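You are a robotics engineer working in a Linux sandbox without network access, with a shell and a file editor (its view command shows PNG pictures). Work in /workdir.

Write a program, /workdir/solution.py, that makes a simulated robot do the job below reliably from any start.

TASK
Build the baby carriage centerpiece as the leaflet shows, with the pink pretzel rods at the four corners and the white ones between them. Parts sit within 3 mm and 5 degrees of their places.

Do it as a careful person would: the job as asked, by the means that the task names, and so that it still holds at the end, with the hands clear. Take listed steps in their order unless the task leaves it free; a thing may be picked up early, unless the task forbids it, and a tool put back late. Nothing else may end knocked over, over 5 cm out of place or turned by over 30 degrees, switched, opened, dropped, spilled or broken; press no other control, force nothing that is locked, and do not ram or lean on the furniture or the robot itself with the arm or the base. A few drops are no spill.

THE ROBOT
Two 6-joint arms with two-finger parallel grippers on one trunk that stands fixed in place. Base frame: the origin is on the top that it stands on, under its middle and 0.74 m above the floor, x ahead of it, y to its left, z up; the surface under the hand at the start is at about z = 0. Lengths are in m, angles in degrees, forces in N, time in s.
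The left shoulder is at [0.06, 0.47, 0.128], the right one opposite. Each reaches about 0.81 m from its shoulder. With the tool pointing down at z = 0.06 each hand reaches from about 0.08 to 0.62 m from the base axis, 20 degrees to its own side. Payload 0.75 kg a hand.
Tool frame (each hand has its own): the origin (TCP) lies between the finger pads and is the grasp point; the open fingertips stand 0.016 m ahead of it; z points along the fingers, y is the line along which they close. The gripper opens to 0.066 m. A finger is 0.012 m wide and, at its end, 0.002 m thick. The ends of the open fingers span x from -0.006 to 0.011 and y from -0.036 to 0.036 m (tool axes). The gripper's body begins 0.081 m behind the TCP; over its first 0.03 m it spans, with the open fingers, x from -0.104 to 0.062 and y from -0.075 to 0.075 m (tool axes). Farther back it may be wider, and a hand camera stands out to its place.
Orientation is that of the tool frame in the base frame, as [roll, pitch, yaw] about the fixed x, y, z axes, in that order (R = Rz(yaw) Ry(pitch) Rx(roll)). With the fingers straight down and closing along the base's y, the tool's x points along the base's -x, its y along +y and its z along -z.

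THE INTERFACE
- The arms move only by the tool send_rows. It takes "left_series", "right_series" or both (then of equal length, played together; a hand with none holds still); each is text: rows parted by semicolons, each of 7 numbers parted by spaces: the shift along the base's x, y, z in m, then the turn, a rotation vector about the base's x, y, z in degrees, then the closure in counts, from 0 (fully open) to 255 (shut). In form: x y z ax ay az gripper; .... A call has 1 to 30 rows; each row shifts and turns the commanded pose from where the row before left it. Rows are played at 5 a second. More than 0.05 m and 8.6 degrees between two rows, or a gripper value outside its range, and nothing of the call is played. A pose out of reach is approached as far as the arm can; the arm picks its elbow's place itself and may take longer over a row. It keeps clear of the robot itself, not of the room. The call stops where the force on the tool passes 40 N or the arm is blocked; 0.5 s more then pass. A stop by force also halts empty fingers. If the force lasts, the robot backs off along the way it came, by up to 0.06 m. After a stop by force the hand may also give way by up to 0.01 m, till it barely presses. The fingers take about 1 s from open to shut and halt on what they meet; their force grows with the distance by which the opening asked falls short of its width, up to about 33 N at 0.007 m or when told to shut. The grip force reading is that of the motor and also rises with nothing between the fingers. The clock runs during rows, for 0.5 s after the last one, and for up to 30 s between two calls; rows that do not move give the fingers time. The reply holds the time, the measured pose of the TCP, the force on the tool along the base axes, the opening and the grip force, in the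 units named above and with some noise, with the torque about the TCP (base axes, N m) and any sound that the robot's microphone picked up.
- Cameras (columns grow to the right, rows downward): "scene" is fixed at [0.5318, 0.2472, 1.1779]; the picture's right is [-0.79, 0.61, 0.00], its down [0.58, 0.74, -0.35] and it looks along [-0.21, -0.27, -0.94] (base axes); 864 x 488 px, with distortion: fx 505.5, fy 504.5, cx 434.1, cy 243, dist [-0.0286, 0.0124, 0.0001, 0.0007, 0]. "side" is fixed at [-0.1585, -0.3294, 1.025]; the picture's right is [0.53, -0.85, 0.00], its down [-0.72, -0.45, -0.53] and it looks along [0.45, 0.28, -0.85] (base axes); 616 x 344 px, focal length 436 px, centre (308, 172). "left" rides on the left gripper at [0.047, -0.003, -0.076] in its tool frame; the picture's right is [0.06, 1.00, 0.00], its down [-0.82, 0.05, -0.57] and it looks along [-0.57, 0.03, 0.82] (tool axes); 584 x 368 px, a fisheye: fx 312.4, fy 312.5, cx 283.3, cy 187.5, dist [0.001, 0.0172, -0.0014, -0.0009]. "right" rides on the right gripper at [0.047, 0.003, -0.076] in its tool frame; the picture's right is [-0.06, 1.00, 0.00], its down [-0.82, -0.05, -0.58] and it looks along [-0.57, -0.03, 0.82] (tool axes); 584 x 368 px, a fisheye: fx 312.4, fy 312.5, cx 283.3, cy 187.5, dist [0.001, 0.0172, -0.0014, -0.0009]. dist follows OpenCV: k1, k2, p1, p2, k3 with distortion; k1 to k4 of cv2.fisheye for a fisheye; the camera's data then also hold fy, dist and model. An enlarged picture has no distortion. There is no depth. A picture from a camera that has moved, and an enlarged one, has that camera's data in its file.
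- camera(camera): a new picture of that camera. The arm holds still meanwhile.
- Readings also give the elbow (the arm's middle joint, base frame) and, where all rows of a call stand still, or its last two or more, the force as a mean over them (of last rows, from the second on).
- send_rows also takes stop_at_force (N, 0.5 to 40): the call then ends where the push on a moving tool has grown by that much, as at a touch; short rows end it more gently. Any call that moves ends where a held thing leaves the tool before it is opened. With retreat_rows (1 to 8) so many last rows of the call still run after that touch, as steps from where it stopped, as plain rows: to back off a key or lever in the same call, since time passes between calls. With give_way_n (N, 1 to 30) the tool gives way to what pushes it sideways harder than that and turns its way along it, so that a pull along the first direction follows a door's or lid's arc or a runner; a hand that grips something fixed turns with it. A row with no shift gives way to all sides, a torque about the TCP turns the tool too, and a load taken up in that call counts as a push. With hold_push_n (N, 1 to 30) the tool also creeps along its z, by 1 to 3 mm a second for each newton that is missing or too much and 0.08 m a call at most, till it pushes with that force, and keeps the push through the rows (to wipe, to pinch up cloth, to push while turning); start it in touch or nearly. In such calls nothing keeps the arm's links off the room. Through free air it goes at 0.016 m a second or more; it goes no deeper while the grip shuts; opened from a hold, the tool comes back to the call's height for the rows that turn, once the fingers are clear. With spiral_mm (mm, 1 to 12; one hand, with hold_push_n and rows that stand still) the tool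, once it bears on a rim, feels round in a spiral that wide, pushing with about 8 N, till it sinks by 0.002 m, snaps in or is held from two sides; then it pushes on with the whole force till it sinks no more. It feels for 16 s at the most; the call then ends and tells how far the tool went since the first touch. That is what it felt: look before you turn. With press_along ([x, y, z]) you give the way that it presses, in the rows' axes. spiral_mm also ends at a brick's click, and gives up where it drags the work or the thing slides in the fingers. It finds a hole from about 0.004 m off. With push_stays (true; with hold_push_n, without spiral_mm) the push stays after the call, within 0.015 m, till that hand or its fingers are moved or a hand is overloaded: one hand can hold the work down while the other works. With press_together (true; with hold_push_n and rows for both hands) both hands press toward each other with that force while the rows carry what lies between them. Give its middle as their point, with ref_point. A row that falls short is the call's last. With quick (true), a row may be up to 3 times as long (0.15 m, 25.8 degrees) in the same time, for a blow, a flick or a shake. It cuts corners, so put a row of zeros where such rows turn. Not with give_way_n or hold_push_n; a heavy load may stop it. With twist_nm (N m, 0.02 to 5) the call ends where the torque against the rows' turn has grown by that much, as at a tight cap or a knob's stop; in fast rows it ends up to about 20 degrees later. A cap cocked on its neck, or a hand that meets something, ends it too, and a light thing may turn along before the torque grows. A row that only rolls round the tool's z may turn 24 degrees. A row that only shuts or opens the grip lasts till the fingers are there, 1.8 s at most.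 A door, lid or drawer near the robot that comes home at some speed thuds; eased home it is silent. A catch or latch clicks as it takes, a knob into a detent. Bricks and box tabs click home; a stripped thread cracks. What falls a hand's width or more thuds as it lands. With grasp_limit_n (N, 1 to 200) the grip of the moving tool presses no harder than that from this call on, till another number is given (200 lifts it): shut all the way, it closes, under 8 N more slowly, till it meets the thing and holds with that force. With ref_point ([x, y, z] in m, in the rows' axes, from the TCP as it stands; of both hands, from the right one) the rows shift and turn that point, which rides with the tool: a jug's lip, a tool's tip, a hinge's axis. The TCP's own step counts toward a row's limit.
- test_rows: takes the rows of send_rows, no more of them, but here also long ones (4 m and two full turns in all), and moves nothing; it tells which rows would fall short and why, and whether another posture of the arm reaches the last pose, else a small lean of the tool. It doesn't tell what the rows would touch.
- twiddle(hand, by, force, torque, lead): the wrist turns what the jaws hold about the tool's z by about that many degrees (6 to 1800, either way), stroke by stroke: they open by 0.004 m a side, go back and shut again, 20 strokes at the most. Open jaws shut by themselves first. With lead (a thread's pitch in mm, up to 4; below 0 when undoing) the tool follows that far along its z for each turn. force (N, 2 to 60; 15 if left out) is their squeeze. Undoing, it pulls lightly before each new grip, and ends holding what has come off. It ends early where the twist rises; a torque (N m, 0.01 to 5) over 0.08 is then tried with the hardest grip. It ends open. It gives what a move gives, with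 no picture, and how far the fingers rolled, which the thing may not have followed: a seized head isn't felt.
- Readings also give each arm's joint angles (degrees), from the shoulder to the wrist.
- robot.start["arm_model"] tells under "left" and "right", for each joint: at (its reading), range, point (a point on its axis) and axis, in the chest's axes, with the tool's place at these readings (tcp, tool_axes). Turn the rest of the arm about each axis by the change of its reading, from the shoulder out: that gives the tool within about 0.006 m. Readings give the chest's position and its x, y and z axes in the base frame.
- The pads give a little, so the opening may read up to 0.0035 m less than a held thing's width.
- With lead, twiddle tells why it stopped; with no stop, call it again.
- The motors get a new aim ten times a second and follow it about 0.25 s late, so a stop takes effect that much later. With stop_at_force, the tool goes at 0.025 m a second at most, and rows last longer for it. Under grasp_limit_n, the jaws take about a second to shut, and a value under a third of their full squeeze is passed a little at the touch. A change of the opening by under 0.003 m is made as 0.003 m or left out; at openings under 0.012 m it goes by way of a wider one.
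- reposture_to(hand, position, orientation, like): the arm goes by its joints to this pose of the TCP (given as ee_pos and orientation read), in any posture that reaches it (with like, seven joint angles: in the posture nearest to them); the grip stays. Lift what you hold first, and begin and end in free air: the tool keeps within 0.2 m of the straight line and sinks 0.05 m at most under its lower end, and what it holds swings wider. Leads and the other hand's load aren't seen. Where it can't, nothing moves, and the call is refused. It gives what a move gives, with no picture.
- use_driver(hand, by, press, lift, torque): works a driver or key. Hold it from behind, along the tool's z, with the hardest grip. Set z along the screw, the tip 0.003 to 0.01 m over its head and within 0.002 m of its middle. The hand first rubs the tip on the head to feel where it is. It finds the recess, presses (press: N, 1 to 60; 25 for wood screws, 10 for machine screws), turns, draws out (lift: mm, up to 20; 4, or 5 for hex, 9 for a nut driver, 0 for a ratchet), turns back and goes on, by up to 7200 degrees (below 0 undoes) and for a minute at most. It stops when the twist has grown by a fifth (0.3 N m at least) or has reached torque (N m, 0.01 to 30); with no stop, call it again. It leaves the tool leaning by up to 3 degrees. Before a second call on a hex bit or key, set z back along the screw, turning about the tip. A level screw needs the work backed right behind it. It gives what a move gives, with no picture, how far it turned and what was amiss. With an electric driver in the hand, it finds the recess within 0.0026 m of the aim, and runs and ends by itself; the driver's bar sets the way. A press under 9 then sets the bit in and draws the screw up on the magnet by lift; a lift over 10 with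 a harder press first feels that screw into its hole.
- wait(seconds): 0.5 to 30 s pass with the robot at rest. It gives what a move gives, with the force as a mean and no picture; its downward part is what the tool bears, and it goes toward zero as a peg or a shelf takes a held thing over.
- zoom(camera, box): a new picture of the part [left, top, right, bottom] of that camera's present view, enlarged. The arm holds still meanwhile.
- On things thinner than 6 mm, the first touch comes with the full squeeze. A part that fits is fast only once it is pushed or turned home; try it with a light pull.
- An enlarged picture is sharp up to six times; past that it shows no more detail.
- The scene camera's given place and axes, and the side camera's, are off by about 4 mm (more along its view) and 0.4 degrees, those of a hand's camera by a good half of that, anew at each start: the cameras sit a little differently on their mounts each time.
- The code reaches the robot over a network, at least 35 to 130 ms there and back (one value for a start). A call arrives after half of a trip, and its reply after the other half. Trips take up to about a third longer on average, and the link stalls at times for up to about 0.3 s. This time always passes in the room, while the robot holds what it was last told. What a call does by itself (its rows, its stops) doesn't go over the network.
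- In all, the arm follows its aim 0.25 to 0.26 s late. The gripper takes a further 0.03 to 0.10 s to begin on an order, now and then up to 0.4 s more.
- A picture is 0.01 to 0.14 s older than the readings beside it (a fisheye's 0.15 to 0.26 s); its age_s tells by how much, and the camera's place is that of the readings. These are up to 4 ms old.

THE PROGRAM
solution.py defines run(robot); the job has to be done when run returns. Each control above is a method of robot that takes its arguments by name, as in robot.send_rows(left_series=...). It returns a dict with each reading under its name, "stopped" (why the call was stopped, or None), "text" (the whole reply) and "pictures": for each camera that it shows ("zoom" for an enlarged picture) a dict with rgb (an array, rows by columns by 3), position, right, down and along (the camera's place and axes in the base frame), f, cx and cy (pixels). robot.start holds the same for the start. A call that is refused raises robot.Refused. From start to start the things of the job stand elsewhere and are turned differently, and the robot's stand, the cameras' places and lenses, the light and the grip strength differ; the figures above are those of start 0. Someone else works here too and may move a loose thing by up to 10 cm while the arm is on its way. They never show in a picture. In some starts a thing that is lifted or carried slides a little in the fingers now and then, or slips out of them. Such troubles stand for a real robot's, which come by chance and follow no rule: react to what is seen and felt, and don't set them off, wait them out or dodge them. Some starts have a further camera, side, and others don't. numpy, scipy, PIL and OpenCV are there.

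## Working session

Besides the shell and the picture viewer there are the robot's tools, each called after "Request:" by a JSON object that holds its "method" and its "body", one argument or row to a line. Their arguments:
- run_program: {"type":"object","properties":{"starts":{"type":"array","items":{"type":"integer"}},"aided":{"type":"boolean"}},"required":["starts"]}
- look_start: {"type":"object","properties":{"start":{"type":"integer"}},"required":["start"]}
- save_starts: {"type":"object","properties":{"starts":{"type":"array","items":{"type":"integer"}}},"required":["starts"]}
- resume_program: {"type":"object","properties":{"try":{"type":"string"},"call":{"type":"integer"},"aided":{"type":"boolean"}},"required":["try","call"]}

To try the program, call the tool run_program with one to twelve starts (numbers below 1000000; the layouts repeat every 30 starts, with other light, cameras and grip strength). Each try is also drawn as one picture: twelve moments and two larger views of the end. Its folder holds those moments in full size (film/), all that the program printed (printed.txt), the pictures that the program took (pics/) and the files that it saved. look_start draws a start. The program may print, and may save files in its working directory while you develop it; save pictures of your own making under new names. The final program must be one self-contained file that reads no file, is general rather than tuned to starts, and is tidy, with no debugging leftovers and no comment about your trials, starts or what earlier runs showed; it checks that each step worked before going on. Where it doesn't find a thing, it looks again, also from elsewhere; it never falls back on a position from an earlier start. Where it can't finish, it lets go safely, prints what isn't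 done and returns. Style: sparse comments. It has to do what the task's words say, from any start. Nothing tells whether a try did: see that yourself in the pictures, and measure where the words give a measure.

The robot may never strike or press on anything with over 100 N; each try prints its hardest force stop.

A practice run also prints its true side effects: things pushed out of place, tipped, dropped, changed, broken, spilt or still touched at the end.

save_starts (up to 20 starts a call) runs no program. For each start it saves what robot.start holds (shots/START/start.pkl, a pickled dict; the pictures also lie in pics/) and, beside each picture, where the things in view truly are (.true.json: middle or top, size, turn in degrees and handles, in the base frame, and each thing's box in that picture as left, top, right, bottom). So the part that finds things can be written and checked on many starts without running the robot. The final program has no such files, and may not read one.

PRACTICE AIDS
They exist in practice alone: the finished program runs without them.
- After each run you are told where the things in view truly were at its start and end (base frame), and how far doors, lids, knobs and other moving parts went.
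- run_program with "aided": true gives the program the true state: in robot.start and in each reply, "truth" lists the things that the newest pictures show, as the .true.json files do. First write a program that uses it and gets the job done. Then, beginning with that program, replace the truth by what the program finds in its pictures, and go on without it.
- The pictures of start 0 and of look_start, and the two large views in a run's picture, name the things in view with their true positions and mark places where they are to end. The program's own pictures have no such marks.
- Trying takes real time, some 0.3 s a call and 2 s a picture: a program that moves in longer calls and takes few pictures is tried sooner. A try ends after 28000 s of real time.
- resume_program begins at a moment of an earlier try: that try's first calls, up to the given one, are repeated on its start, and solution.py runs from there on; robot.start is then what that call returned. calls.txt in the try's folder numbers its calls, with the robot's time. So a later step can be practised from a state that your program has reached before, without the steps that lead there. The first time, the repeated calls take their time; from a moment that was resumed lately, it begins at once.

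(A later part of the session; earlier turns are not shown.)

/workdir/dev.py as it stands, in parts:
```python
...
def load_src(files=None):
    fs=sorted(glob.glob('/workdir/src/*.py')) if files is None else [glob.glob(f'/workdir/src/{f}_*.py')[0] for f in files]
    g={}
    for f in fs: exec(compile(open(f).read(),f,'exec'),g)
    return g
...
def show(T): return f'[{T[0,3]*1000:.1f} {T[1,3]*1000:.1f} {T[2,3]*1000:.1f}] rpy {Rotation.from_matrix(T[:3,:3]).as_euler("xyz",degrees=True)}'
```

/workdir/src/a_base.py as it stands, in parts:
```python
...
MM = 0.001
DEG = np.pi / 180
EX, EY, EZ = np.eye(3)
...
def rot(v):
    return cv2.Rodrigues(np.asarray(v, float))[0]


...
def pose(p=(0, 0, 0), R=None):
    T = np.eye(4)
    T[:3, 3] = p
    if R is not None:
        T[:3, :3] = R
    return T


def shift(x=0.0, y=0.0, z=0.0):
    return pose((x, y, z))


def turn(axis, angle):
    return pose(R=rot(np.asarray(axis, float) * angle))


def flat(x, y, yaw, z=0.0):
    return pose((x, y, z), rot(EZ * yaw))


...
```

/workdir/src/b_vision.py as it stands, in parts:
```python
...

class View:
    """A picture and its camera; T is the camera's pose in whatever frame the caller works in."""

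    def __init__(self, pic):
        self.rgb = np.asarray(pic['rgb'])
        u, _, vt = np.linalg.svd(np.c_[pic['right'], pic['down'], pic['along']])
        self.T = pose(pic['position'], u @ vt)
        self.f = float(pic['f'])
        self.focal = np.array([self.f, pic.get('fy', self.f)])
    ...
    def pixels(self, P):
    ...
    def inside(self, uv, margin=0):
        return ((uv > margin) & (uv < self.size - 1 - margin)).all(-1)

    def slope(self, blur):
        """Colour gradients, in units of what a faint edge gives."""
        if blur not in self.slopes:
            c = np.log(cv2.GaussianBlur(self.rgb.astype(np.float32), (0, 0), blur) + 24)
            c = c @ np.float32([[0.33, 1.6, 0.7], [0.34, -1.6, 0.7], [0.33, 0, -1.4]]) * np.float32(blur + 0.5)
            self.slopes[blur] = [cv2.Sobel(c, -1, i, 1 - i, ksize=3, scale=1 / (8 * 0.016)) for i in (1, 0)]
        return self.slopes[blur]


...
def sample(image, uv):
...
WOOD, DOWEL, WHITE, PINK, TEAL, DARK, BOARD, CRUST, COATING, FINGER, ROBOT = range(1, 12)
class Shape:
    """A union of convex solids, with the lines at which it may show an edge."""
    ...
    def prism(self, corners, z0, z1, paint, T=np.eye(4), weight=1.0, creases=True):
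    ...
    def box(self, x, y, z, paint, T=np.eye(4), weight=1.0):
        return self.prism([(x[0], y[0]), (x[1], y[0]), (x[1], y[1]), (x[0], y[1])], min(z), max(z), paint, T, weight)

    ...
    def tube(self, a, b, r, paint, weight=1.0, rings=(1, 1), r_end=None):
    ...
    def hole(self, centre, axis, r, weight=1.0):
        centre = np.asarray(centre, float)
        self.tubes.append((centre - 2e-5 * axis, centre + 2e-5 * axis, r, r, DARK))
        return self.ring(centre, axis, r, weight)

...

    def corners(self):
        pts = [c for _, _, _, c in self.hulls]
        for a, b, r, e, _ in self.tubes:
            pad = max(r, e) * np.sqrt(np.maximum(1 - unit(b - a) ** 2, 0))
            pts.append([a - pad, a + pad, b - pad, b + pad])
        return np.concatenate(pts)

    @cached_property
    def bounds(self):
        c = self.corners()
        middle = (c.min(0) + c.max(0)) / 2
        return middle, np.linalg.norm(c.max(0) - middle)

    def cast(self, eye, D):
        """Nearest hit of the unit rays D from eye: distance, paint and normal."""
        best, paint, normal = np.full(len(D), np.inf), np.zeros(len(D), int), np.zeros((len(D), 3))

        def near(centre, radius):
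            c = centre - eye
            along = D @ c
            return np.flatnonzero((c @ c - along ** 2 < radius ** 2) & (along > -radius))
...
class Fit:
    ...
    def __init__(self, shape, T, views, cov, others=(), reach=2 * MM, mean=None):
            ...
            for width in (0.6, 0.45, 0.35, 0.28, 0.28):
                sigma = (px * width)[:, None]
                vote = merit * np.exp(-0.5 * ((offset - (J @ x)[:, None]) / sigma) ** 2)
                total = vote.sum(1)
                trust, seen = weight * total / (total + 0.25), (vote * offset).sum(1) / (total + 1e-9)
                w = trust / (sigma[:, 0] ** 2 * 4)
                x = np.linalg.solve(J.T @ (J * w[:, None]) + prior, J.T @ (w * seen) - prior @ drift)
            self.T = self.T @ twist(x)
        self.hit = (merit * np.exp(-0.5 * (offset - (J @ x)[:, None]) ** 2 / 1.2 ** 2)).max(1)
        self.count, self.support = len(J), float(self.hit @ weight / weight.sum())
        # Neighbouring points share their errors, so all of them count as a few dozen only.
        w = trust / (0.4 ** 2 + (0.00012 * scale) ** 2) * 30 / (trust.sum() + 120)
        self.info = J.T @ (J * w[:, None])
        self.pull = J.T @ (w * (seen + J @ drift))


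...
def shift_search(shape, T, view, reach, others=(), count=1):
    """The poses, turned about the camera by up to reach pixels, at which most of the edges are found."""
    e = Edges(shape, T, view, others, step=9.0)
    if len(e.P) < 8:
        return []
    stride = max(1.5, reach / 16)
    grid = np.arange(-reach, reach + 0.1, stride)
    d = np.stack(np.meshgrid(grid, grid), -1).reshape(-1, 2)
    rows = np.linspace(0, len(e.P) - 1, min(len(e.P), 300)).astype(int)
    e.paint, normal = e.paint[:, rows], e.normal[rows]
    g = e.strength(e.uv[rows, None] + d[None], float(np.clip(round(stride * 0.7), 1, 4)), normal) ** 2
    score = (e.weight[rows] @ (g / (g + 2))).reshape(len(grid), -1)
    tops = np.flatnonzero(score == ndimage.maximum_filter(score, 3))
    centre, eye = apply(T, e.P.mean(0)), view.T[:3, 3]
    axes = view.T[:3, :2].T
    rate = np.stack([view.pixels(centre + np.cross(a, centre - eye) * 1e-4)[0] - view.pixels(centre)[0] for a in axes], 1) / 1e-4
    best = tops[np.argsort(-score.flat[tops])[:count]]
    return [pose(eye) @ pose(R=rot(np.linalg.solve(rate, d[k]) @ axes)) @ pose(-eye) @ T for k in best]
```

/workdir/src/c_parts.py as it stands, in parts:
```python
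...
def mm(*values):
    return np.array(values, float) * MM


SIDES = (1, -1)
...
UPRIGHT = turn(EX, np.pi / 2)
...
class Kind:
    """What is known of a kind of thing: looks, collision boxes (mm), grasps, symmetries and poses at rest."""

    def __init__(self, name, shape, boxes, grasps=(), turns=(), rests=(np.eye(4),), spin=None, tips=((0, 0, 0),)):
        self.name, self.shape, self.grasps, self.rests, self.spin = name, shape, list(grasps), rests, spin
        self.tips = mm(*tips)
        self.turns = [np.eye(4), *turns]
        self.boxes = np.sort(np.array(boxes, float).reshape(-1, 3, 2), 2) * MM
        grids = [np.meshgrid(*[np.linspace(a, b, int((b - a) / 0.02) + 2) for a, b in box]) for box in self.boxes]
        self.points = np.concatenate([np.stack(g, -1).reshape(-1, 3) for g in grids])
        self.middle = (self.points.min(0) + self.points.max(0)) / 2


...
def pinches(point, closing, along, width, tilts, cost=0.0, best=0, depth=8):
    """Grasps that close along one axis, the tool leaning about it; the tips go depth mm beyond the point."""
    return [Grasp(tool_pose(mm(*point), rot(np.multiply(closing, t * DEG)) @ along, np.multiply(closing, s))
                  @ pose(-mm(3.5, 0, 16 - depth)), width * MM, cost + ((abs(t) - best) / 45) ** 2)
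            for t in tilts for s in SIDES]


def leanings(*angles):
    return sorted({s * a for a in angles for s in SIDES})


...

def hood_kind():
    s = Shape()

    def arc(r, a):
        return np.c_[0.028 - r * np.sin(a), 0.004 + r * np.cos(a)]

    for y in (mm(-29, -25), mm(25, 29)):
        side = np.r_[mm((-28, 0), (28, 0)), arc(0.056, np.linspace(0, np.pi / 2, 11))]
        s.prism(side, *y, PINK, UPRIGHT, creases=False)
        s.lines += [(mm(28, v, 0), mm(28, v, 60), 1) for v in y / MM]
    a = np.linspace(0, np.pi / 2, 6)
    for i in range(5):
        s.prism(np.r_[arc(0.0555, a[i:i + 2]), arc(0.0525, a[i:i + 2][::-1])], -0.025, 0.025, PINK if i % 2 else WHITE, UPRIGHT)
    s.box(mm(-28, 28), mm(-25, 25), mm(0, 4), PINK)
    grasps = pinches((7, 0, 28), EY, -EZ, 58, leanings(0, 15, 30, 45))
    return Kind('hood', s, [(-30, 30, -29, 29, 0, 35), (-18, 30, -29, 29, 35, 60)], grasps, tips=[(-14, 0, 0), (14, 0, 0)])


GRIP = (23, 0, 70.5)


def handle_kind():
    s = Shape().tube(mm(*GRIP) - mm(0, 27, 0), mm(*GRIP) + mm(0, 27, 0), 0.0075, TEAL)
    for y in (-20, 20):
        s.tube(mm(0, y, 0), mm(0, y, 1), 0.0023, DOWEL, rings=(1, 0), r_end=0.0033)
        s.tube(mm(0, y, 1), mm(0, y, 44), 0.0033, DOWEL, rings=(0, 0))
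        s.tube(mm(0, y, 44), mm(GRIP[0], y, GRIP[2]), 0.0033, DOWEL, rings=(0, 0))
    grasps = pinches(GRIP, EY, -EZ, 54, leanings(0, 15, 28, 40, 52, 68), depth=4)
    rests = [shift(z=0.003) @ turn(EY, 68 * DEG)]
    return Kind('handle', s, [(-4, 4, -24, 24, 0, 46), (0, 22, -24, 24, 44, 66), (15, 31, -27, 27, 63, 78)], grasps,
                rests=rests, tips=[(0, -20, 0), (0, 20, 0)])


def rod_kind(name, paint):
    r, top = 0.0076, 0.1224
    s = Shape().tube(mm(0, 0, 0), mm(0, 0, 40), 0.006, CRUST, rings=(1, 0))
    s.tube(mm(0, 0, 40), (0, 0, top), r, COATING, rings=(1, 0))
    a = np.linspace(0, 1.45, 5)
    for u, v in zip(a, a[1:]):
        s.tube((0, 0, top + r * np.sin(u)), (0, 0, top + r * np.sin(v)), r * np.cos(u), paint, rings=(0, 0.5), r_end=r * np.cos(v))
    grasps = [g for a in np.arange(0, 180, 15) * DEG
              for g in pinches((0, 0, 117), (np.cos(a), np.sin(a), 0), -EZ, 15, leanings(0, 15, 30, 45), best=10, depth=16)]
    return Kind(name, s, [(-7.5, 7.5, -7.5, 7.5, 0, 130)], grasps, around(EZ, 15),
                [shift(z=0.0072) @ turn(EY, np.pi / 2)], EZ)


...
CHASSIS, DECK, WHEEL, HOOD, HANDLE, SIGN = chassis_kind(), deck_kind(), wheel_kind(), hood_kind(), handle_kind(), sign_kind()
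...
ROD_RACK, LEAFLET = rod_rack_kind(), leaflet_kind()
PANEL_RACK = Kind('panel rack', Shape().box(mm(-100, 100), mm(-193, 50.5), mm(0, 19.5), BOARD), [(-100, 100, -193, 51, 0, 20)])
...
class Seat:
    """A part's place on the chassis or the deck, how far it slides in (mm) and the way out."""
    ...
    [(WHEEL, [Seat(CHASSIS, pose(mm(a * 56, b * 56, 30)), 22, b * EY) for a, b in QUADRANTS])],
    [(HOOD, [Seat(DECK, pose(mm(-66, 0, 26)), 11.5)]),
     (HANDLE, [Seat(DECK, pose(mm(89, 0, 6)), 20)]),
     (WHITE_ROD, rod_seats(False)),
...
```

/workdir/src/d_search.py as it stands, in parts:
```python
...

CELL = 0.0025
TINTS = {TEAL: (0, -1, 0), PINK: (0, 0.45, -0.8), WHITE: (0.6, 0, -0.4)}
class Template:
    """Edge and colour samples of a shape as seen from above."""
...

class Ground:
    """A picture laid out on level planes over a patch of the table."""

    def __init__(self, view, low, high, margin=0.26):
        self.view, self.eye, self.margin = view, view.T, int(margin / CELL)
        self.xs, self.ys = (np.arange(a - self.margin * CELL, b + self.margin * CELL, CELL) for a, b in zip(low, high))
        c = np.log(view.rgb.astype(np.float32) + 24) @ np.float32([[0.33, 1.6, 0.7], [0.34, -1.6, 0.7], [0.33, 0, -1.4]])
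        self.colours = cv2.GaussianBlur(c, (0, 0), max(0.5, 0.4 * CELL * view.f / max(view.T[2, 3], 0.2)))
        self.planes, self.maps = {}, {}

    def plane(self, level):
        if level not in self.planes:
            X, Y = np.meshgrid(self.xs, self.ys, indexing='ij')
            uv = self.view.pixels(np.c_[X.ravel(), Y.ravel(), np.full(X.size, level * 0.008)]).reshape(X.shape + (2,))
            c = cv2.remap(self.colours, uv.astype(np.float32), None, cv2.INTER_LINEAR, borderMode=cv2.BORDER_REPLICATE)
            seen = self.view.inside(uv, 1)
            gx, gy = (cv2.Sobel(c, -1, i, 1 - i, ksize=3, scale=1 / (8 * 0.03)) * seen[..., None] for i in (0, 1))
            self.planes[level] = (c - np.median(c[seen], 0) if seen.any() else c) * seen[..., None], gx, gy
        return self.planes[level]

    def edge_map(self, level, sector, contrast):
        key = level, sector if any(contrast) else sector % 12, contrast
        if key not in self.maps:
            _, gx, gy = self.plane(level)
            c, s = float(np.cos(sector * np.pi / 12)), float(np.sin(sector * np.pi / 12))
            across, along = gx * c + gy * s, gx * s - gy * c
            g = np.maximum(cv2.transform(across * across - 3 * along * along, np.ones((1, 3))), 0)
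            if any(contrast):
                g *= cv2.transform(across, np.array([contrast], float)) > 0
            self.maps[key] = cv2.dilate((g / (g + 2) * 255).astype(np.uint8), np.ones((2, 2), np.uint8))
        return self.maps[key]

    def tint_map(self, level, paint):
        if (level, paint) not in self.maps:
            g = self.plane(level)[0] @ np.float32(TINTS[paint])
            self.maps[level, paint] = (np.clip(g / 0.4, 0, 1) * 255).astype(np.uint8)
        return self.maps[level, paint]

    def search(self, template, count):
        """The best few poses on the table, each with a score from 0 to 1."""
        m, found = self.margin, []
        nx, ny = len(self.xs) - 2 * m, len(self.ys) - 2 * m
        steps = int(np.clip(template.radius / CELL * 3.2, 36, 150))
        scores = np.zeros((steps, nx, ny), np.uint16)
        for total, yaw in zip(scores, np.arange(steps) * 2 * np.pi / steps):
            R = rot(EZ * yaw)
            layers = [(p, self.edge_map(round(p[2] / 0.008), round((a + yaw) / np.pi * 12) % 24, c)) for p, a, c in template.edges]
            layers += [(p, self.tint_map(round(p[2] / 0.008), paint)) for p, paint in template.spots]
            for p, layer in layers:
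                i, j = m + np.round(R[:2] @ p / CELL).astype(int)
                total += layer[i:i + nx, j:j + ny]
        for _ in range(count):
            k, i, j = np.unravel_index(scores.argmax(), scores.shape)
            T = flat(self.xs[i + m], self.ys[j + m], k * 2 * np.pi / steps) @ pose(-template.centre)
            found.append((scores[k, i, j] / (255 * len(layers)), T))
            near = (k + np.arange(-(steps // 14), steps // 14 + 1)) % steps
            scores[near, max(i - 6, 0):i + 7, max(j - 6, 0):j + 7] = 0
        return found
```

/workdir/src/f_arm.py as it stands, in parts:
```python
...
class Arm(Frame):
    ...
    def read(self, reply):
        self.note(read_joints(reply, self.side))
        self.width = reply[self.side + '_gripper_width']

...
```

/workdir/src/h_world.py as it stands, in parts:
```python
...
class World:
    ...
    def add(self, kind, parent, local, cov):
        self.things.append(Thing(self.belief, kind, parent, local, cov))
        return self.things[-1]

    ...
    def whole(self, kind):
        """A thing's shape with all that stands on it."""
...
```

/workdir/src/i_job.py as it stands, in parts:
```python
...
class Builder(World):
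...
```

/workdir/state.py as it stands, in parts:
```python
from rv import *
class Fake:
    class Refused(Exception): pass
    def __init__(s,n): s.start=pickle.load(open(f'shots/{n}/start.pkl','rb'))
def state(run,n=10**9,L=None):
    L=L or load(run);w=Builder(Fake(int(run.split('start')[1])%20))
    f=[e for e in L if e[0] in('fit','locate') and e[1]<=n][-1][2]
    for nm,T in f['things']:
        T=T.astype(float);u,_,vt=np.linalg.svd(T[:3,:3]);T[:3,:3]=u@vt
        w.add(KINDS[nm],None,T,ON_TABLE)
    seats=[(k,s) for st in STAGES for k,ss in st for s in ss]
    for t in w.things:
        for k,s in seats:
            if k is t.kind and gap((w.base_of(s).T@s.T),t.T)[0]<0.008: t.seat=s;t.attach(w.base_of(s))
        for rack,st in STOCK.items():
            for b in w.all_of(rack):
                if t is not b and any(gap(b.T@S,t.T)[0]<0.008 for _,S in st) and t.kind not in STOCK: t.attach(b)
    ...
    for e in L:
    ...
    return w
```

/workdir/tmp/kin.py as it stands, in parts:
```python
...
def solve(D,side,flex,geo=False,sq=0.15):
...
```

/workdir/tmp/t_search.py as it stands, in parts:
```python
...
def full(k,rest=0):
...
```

View /workdir/tmp/a.png

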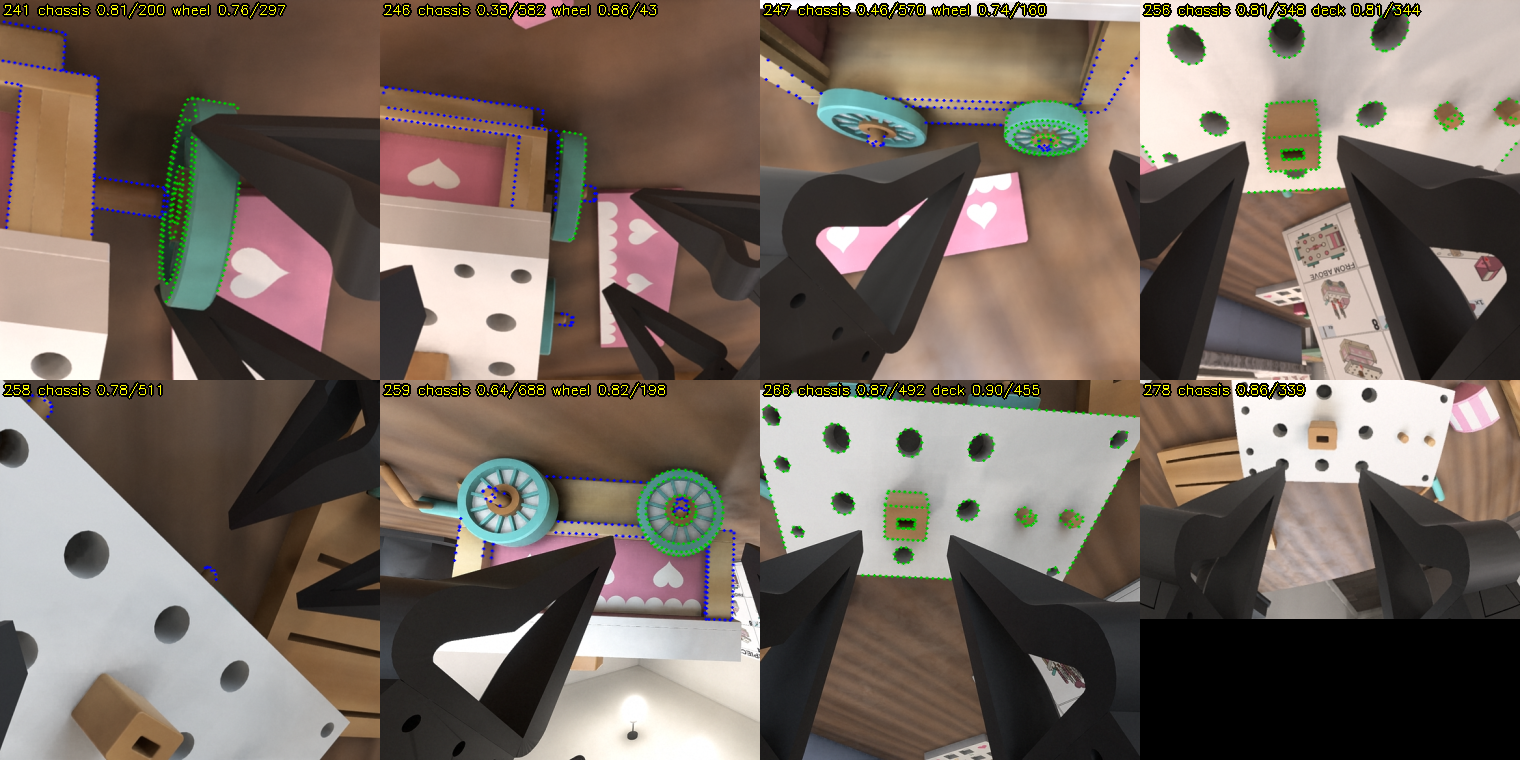

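```bash
cd /workdir && cp -r src tmp/src_013 && cat > sub.py <<'EOF'
def sub(f,a,b):
    f='/workdir/src/'+f+'.py' if '/' not in f else f
    s=open(f).read();assert s.count(a)==1,(f,a[:60],s.count(a));open(f,'w').write(s.replace(a,b))
def cut(f,a,b,new):
    """replace from the start of a up to the start of b (None = end of file)"""
    f='/workdir/src/'+f+'.py' if '/' not in f else f
    s=open(f).read();assert s.count(a)==1,(f,a[:60],s.count(a));i=s.index(a);j=len(s) if b is None else s.index(b,i+1)
    open(f,'w').write(s[:i]+new+s[j:])
EOF
python3 - <<'EOF'
from sub import *
# ---- vision
sub('b_vision','''    def slope(self, blur):''','''    @cached_property
    def glare(self):
        """1 where the picture is burnt out, so that no edge could show."""
        return cv2.erode((cv2.blur(self.rgb.min(2), (3, 3)) > 244).astype(np.uint8), np.ones((5, 5), np.uint8))

    def slope(self, blur):''')
sub('b_vision','''        self.count, self.support = len(J), float(self.hit @ weight / weight.sum())
''','''        weight = weight * (1 - 0.75 * np.concatenate([sample(e.view.glare, e.uv) for e in self.edges]))
        self.count, self.support = len(J), float(hit @ weight / weight.sum())
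''')
sub('b_vision','self.hit = (merit','hit = (merit')
sub('b_vision','''at which most of the edges are found."""''','''at which most edges are found, with their scores."""''')
sub('b_vision','''    score = (e.weight[rows] @ (g / (g + 2))).reshape(len(grid), -1)''','''    score = (e.weight[rows] @ (g / (g + 2))).reshape(len(grid), -1) / (e.weight[rows].sum() + 5)''')
sub('b_vision','''    return [pose(eye) @ pose(R=rot(np.linalg.solve(rate, d[k]) @ axes)) @ pose(-eye) @ T for k in best]''',
'''    return [(score.flat[k], pose(eye, rot(np.linalg.solve(rate, d[k]) @ axes)) @ pose(-eye) @ T) for k in best]''')
# ---- table search, one level at a time
cut('d_search','class Ground:',None,'''class Ground:
    """A picture laid out on level planes over a patch of the table."""

    def __init__(self, view, low, high):
        self.view, self.eye, self.low, self.high = view, view.T, low, high
        c = np.log(view.rgb.astype(np.float32) + 24) @ OPPONENTS
        self.colours = cv2.GaussianBlur(c, (0, 0), max(0.5, 0.4 * CELL * view.f / max(view.T[2, 3], 0.2)))

    def plane(self, xs, ys, z):
        """The colours on a plane, and their gradients."""
        X, Y = np.meshgrid(xs, ys, indexing='ij')
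        self.view.T = self.eye
        uv = self.view.pixels(np.c_[X.ravel(), Y.ravel(), np.full(X.size, z)]).reshape(X.shape + (2,))
        c = cv2.remap(self.colours, uv.astype(np.float32), None, cv2.INTER_LINEAR, borderMode=cv2.BORDER_REPLICATE)
        seen = self.view.inside(uv, 1)
        gx, gy = (cv2.Sobel(c, -1, i, 1 - i, ksize=3, scale=1 / (8 * 0.03)) * seen[..., None] for i in (0, 1))
        return (c - np.median(c[seen][::7], 0) if seen.any() else c) * seen[..., None], gx, gy

    @staticmethod
    def edge_map(gx, gy, sector, contrast):
        c, s = float(np.cos(sector * np.pi / 12)), float(np.sin(sector * np.pi / 12))
        across, along = gx * c + gy * s, gx * s - gy * c
        g = np.maximum(cv2.transform(across * across - 3 * along * along, np.ones((1, 3))), 0)
        if any(contrast):
            g *= cv2.transform(across, np.array([contrast], float)) > 0
        return cv2.dilate((g / (g + 2) * 255).astype(np.uint8), np.ones((2, 2), np.uint8))

    def search(self, template, count):
        """The best few poses on the table, each with a score from 0 to 1."""
        m, found = int(template.radius / CELL) + 2, []
        xs, ys = (np.arange(a - m * CELL, b + m * CELL, CELL) for a, b in zip(self.low, self.high))
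        nx, ny = len(xs) - 2 * m, len(ys) - 2 * m
        yaws = np.linspace(0, 2 * np.pi, int(np.clip(template.radius / CELL * 3.2, 36, 150)), endpoint=False)
        scores = np.zeros((len(yaws), nx, ny), np.uint16)

        def vote(k, p, layer):
            i, j = m + np.round(rot(EZ * yaws[k])[:2] @ p / CELL).astype(int)
            scores[k] += layer[i:i + nx, j:j + ny]

        for level in {round(p[2] / LEVEL) for p, *_ in template.edges + template.spots}:
            (colours, gx, gy), maps = self.plane(xs, ys, level * LEVEL), {}
            for p, angle, contrast in [e for e in template.edges if round(e[0][2] / LEVEL) == level]:
                for k, yaw in enumerate(yaws):
                    key = round((angle + yaw) / np.pi * 12) % (24 if any(contrast) else 12), contrast
                    if key not in maps:
                        maps[key] = self.edge_map(gx, gy, *key)
                    vote(k, p, maps[key])
            for p, paint in [s for s in template.spots if round(s[0][2] / LEVEL) == level]:
                if paint not in maps:
                    maps[paint] = (np.clip(colours @ np.float32(TINTS[paint]) / 0.4, 0, 1) * 255).astype(np.uint8)
                for k in range(len(yaws)):
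                    vote(k, p, maps[paint])
        for _ in range(count):
            k, i, j = np.unravel_index(scores.argmax(), scores.shape)
            T = flat(xs[i + m], ys[j + m], yaws[k]) @ pose(-template.centre)
            found.append((scores[k, i, j] / (255 * len(template.edges + template.spots)), T))
            near = (k + np.arange(-(len(yaws) // 14), len(yaws) // 14 + 1)) % len(yaws)
            scores[near, max(i - 6, 0):i + 7, max(j - 6, 0):j + 7] = 0
        return found
''')
sub('d_search','CELL = 0.0025','CELL, LEVEL = 0.0025, 0.008')
sub('b_vision','''            c = c @ np.float32([[0.33, 1.6, 0.7], [0.34, -1.6, 0.7], [0.33, 0, -1.4]]) * np.float32(blur + 0.5)''','''            c = c @ OPPONENTS * np.float32(blur + 0.5)''')
sub('b_vision','''class View:''','''OPPONENTS = np.float32([[0.33, 1.6, 0.7], [0.34, -1.6, 0.7], [0.33, 0, -1.4]])


class View:''')
# ---- parts
cut('c_parts','def hood_kind():','def rod_kind(','''def hood_kind():
    s = Shape()

    def arc(r, a):
        return np.c_[0.03 - r * np.sin(a), r * np.cos(a)]

    for y in (mm(-28.7, -24.9), mm(24.9, 28.7)):
        s.prism(np.r_[mm((30, 0)), arc(0.0599, np.linspace(0, np.pi / 2, 9))], *y, PINK, UPRIGHT, creases=False)
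        s.lines += [(mm(30, v, 0), mm(30, v, 60), 1) for v in y / MM]
    a = np.linspace(0, 82, 6) * DEG
    for i in range(5):
        s.prism(np.r_[arc(0.06, a[i:i + 2]), arc(0.056, a[i:i + 2][::-1])], -0.0249, 0.0249, PINK if i % 2 else WHITE, UPRIGHT)
    s.box(mm(-30, 30), mm(-24.9, 24.9), mm(0, 8.1), PINK).hole(mm(16, 0, 8.1), EZ, 0.005)
    grasps = pinches((7, 0, 26), EY, -EZ, 58, leanings(0, 15, 30, 45))
    for b in SIDES:
        grasps += pinches((2, b * 27, 14), EX, rot(EX * b * -30 * DEG) @ -EZ, 58, leanings(0, 15, 30), cost=3, depth=6)
    return Kind('hood', s, [(-30, 30, -29, 29, 0, 35), (-18, 30, -29, 29, 35, 60)], grasps, tips=[(-12, 0, 0), (16, 0, 0)])


def handle_kind():
    grip = np.array([22.3, 0, 70.5])
    s = Shape().tube(mm(*grip) - mm(0, 26.7, 0), mm(*grip) + mm(0, 26.7, 0), 0.008, TEAL)
    for y in (-20, 20):
        s.tube(mm(0, y, 0), mm(0, y, 1.2), 0.00225, DOWEL, rings=(1, 0), r_end=0.00345)
        s.tube(mm(0, y, 1.2), mm(0, y, 42.2), 0.00345, DOWEL, rings=(0, 0))
        s.tube(mm(0, y, 42.2), mm(grip[0], y, grip[2]), 0.00345, DOWEL, rings=(0, 0))
    grasps = pinches(grip, EY, -EZ, 54, leanings(0, 15, 28, 40, 52, 68) + [-85, -100], depth=4)
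    for R in (rot(EY * -a * DEG) for a in (45, 68, 93, 115)):
        grasps += pinches(grip, R[:, 0], -R[:, 2], 16, leanings(0, 20, 40), cost=3, depth=3)
    for y in (-20, 20):
        grasps += pinches((0, y, 36), EY, -EZ, 7, (-40, -54, -68, -85, -100), cost=2, depth=5)
    boxes = [(-4, 4, b * 16, b * 24, 0, 46) for b in SIDES] + [(0, 20, b * 16, b * 24, 44, 64) for b in SIDES]
    return Kind('handle', s, boxes + [(15, 30, -27, 27, 63, 78)], grasps, rests=[shift(z=0.003) @ turn(EY, 68.5 * DEG)],
                tips=[(0, -20, 0), (0, 20, 0)])


''')
sub('c_parts','''    r, top = 0.0076, 0.1224
    s = Shape().tube(mm(0, 0, 0), mm(0, 0, 40), 0.006, CRUST, rings=(1, 0))
    s.tube(mm(0, 0, 40), (0, 0, top), r, COATING, rings=(1, 0))''','''    r, top = 0.0075, 0.1225
    s = Shape().tube(mm(0, 0, 0), mm(0, 0, 44.3), 0.00595, CRUST, rings=(1, 0))
    s.tube(mm(0, 0, 44.3), (0, 0, top), r, COATING, rings=(1, 0))''')
sub('c_parts','''[shift(z=0.0072) @ turn(EY, np.pi / 2)], EZ)''','''[shift(z=0.0072) @ turn(EY, np.pi / 2)], EZ, squeeze=5)''')
sub('c_parts','''    """What is known of a kind of thing: looks, collision boxes (mm), grasps, symmetries and poses at rest."""

    def __init__(self, name, shape, boxes, grasps=(), turns=(), rests=(np.eye(4),), spin=None, tips=((0, 0, 0),)):
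        self.name, self.shape, self.grasps, self.rests, self.spin = name, shape, list(grasps), rests, spin
        self.tips = mm(*tips)
''','''    """A kind of thing: its looks, collision boxes (mm), grasps, symmetries, poses at rest and the grip that it bears (N)."""

    def __init__(self, name, shape, boxes, grasps=(), turns=(), rests=(np.eye(4),), spin=None, tips=((0, 0, 0),), squeeze=200):
        self.name, self.shape, self.grasps, self.rests, self.spin = name, shape, list(grasps), rests, spin
        self.tips, self.squeeze = mm(*tips), squeeze
''')
sub('c_parts','pose(mm(-66, 0, 26))','pose(mm(-68, 0, 26))')
sub('c_parts','Seat(DECK, pose(mm(89, 0, 6)), 20)','Seat(DECK, pose(mm(89, 0, 5)), 21)')
EOF
cat > tmp/t5.py <<'EOF'
from state import *
import resource,time
print([(np.degrees(np.arccos(-g.T[2,2])).round(),g.T[:3,2].round(2)) for g in HANDLE.grasps[:26:2]])
w=Builder(Fake(3));t0=time.time();g=Ground(w.lenses['scene'],(0,-.62),(.78,.55))
for k in [CHASSIS, PANEL_RACK, ROD_RACK, DECK, LEAFLET, HOOD, HANDLE]:
    r=g.search(Template(Shape().add(w.whole(k),k.rests[0])),8);print(k.name,round(time.time()-t0,1),resource.getrusage(0).ru_maxrss//1024,'MB',round(r[0][0],2),show(r[0][1]))
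EOF
./py tmp/t5.py
```

```text
[(np.float64(68.0), array([ 0.93,  0.  , -0.37])), (np.float64(52.0), array([ 0.79,  0.  , -0.62])), (np.float64(40.0), array([ 0.64,  0.  , -0.77])), (np.float64(28.0), array([ 0.47,  0.  , -0.88])), (np.float64(15.0), array([ 0.26,  0.  , -0.97])), (np.float64(0.0), array([ 0.,  0., -1.])), (np.float64(15.0), array([-0.26,  0.  , -0.97])), (np.float64(28.0), array([-0.47,  0.  , -0.88])), (np.float64(40.0), array([-0.64,  0.  , -0.77])), (np.float64(52.0), array([-0.79,  0.  , -0.62])), (np.float64(68.0), array([-0.93,  0.  , -0.37])), (np.float64(85.0), array([ 1.  ,  0.  , -0.09])), (np.float64(100.0), array([0.98, 0.  , 0.17]))]
chassis 0.8 190 MB 0.75 [327.5 -37.5 0.0] rpy [  0.     0.   -39.71]
panel rack 2.2 209 MB 0.79 [329.4 256.3 0.0] rpy [  0.    0.  -76.8]
rod rack 3.3 209 MB 0.64 [308.3 -339.0 0.0] rpy [  0.     0.   -88.77]
deck 4.2 209 MB 0.84 [510.0 -265.0 0.0] rpy [   0.     0.  -162.5]
leaflet 7.3 223 MB 0.55 [576.6 78.2 0.0] rpy [0.  0.  7.2]
hood 8.1 223 MB 0.7 [330.0 -235.0 0.0] rpy [  0.    0.  -88.3]
handle 8.5 223 MB 0.85 [389.2 -472.7 0.0] rpy [ 0.    0.   34.29]
```

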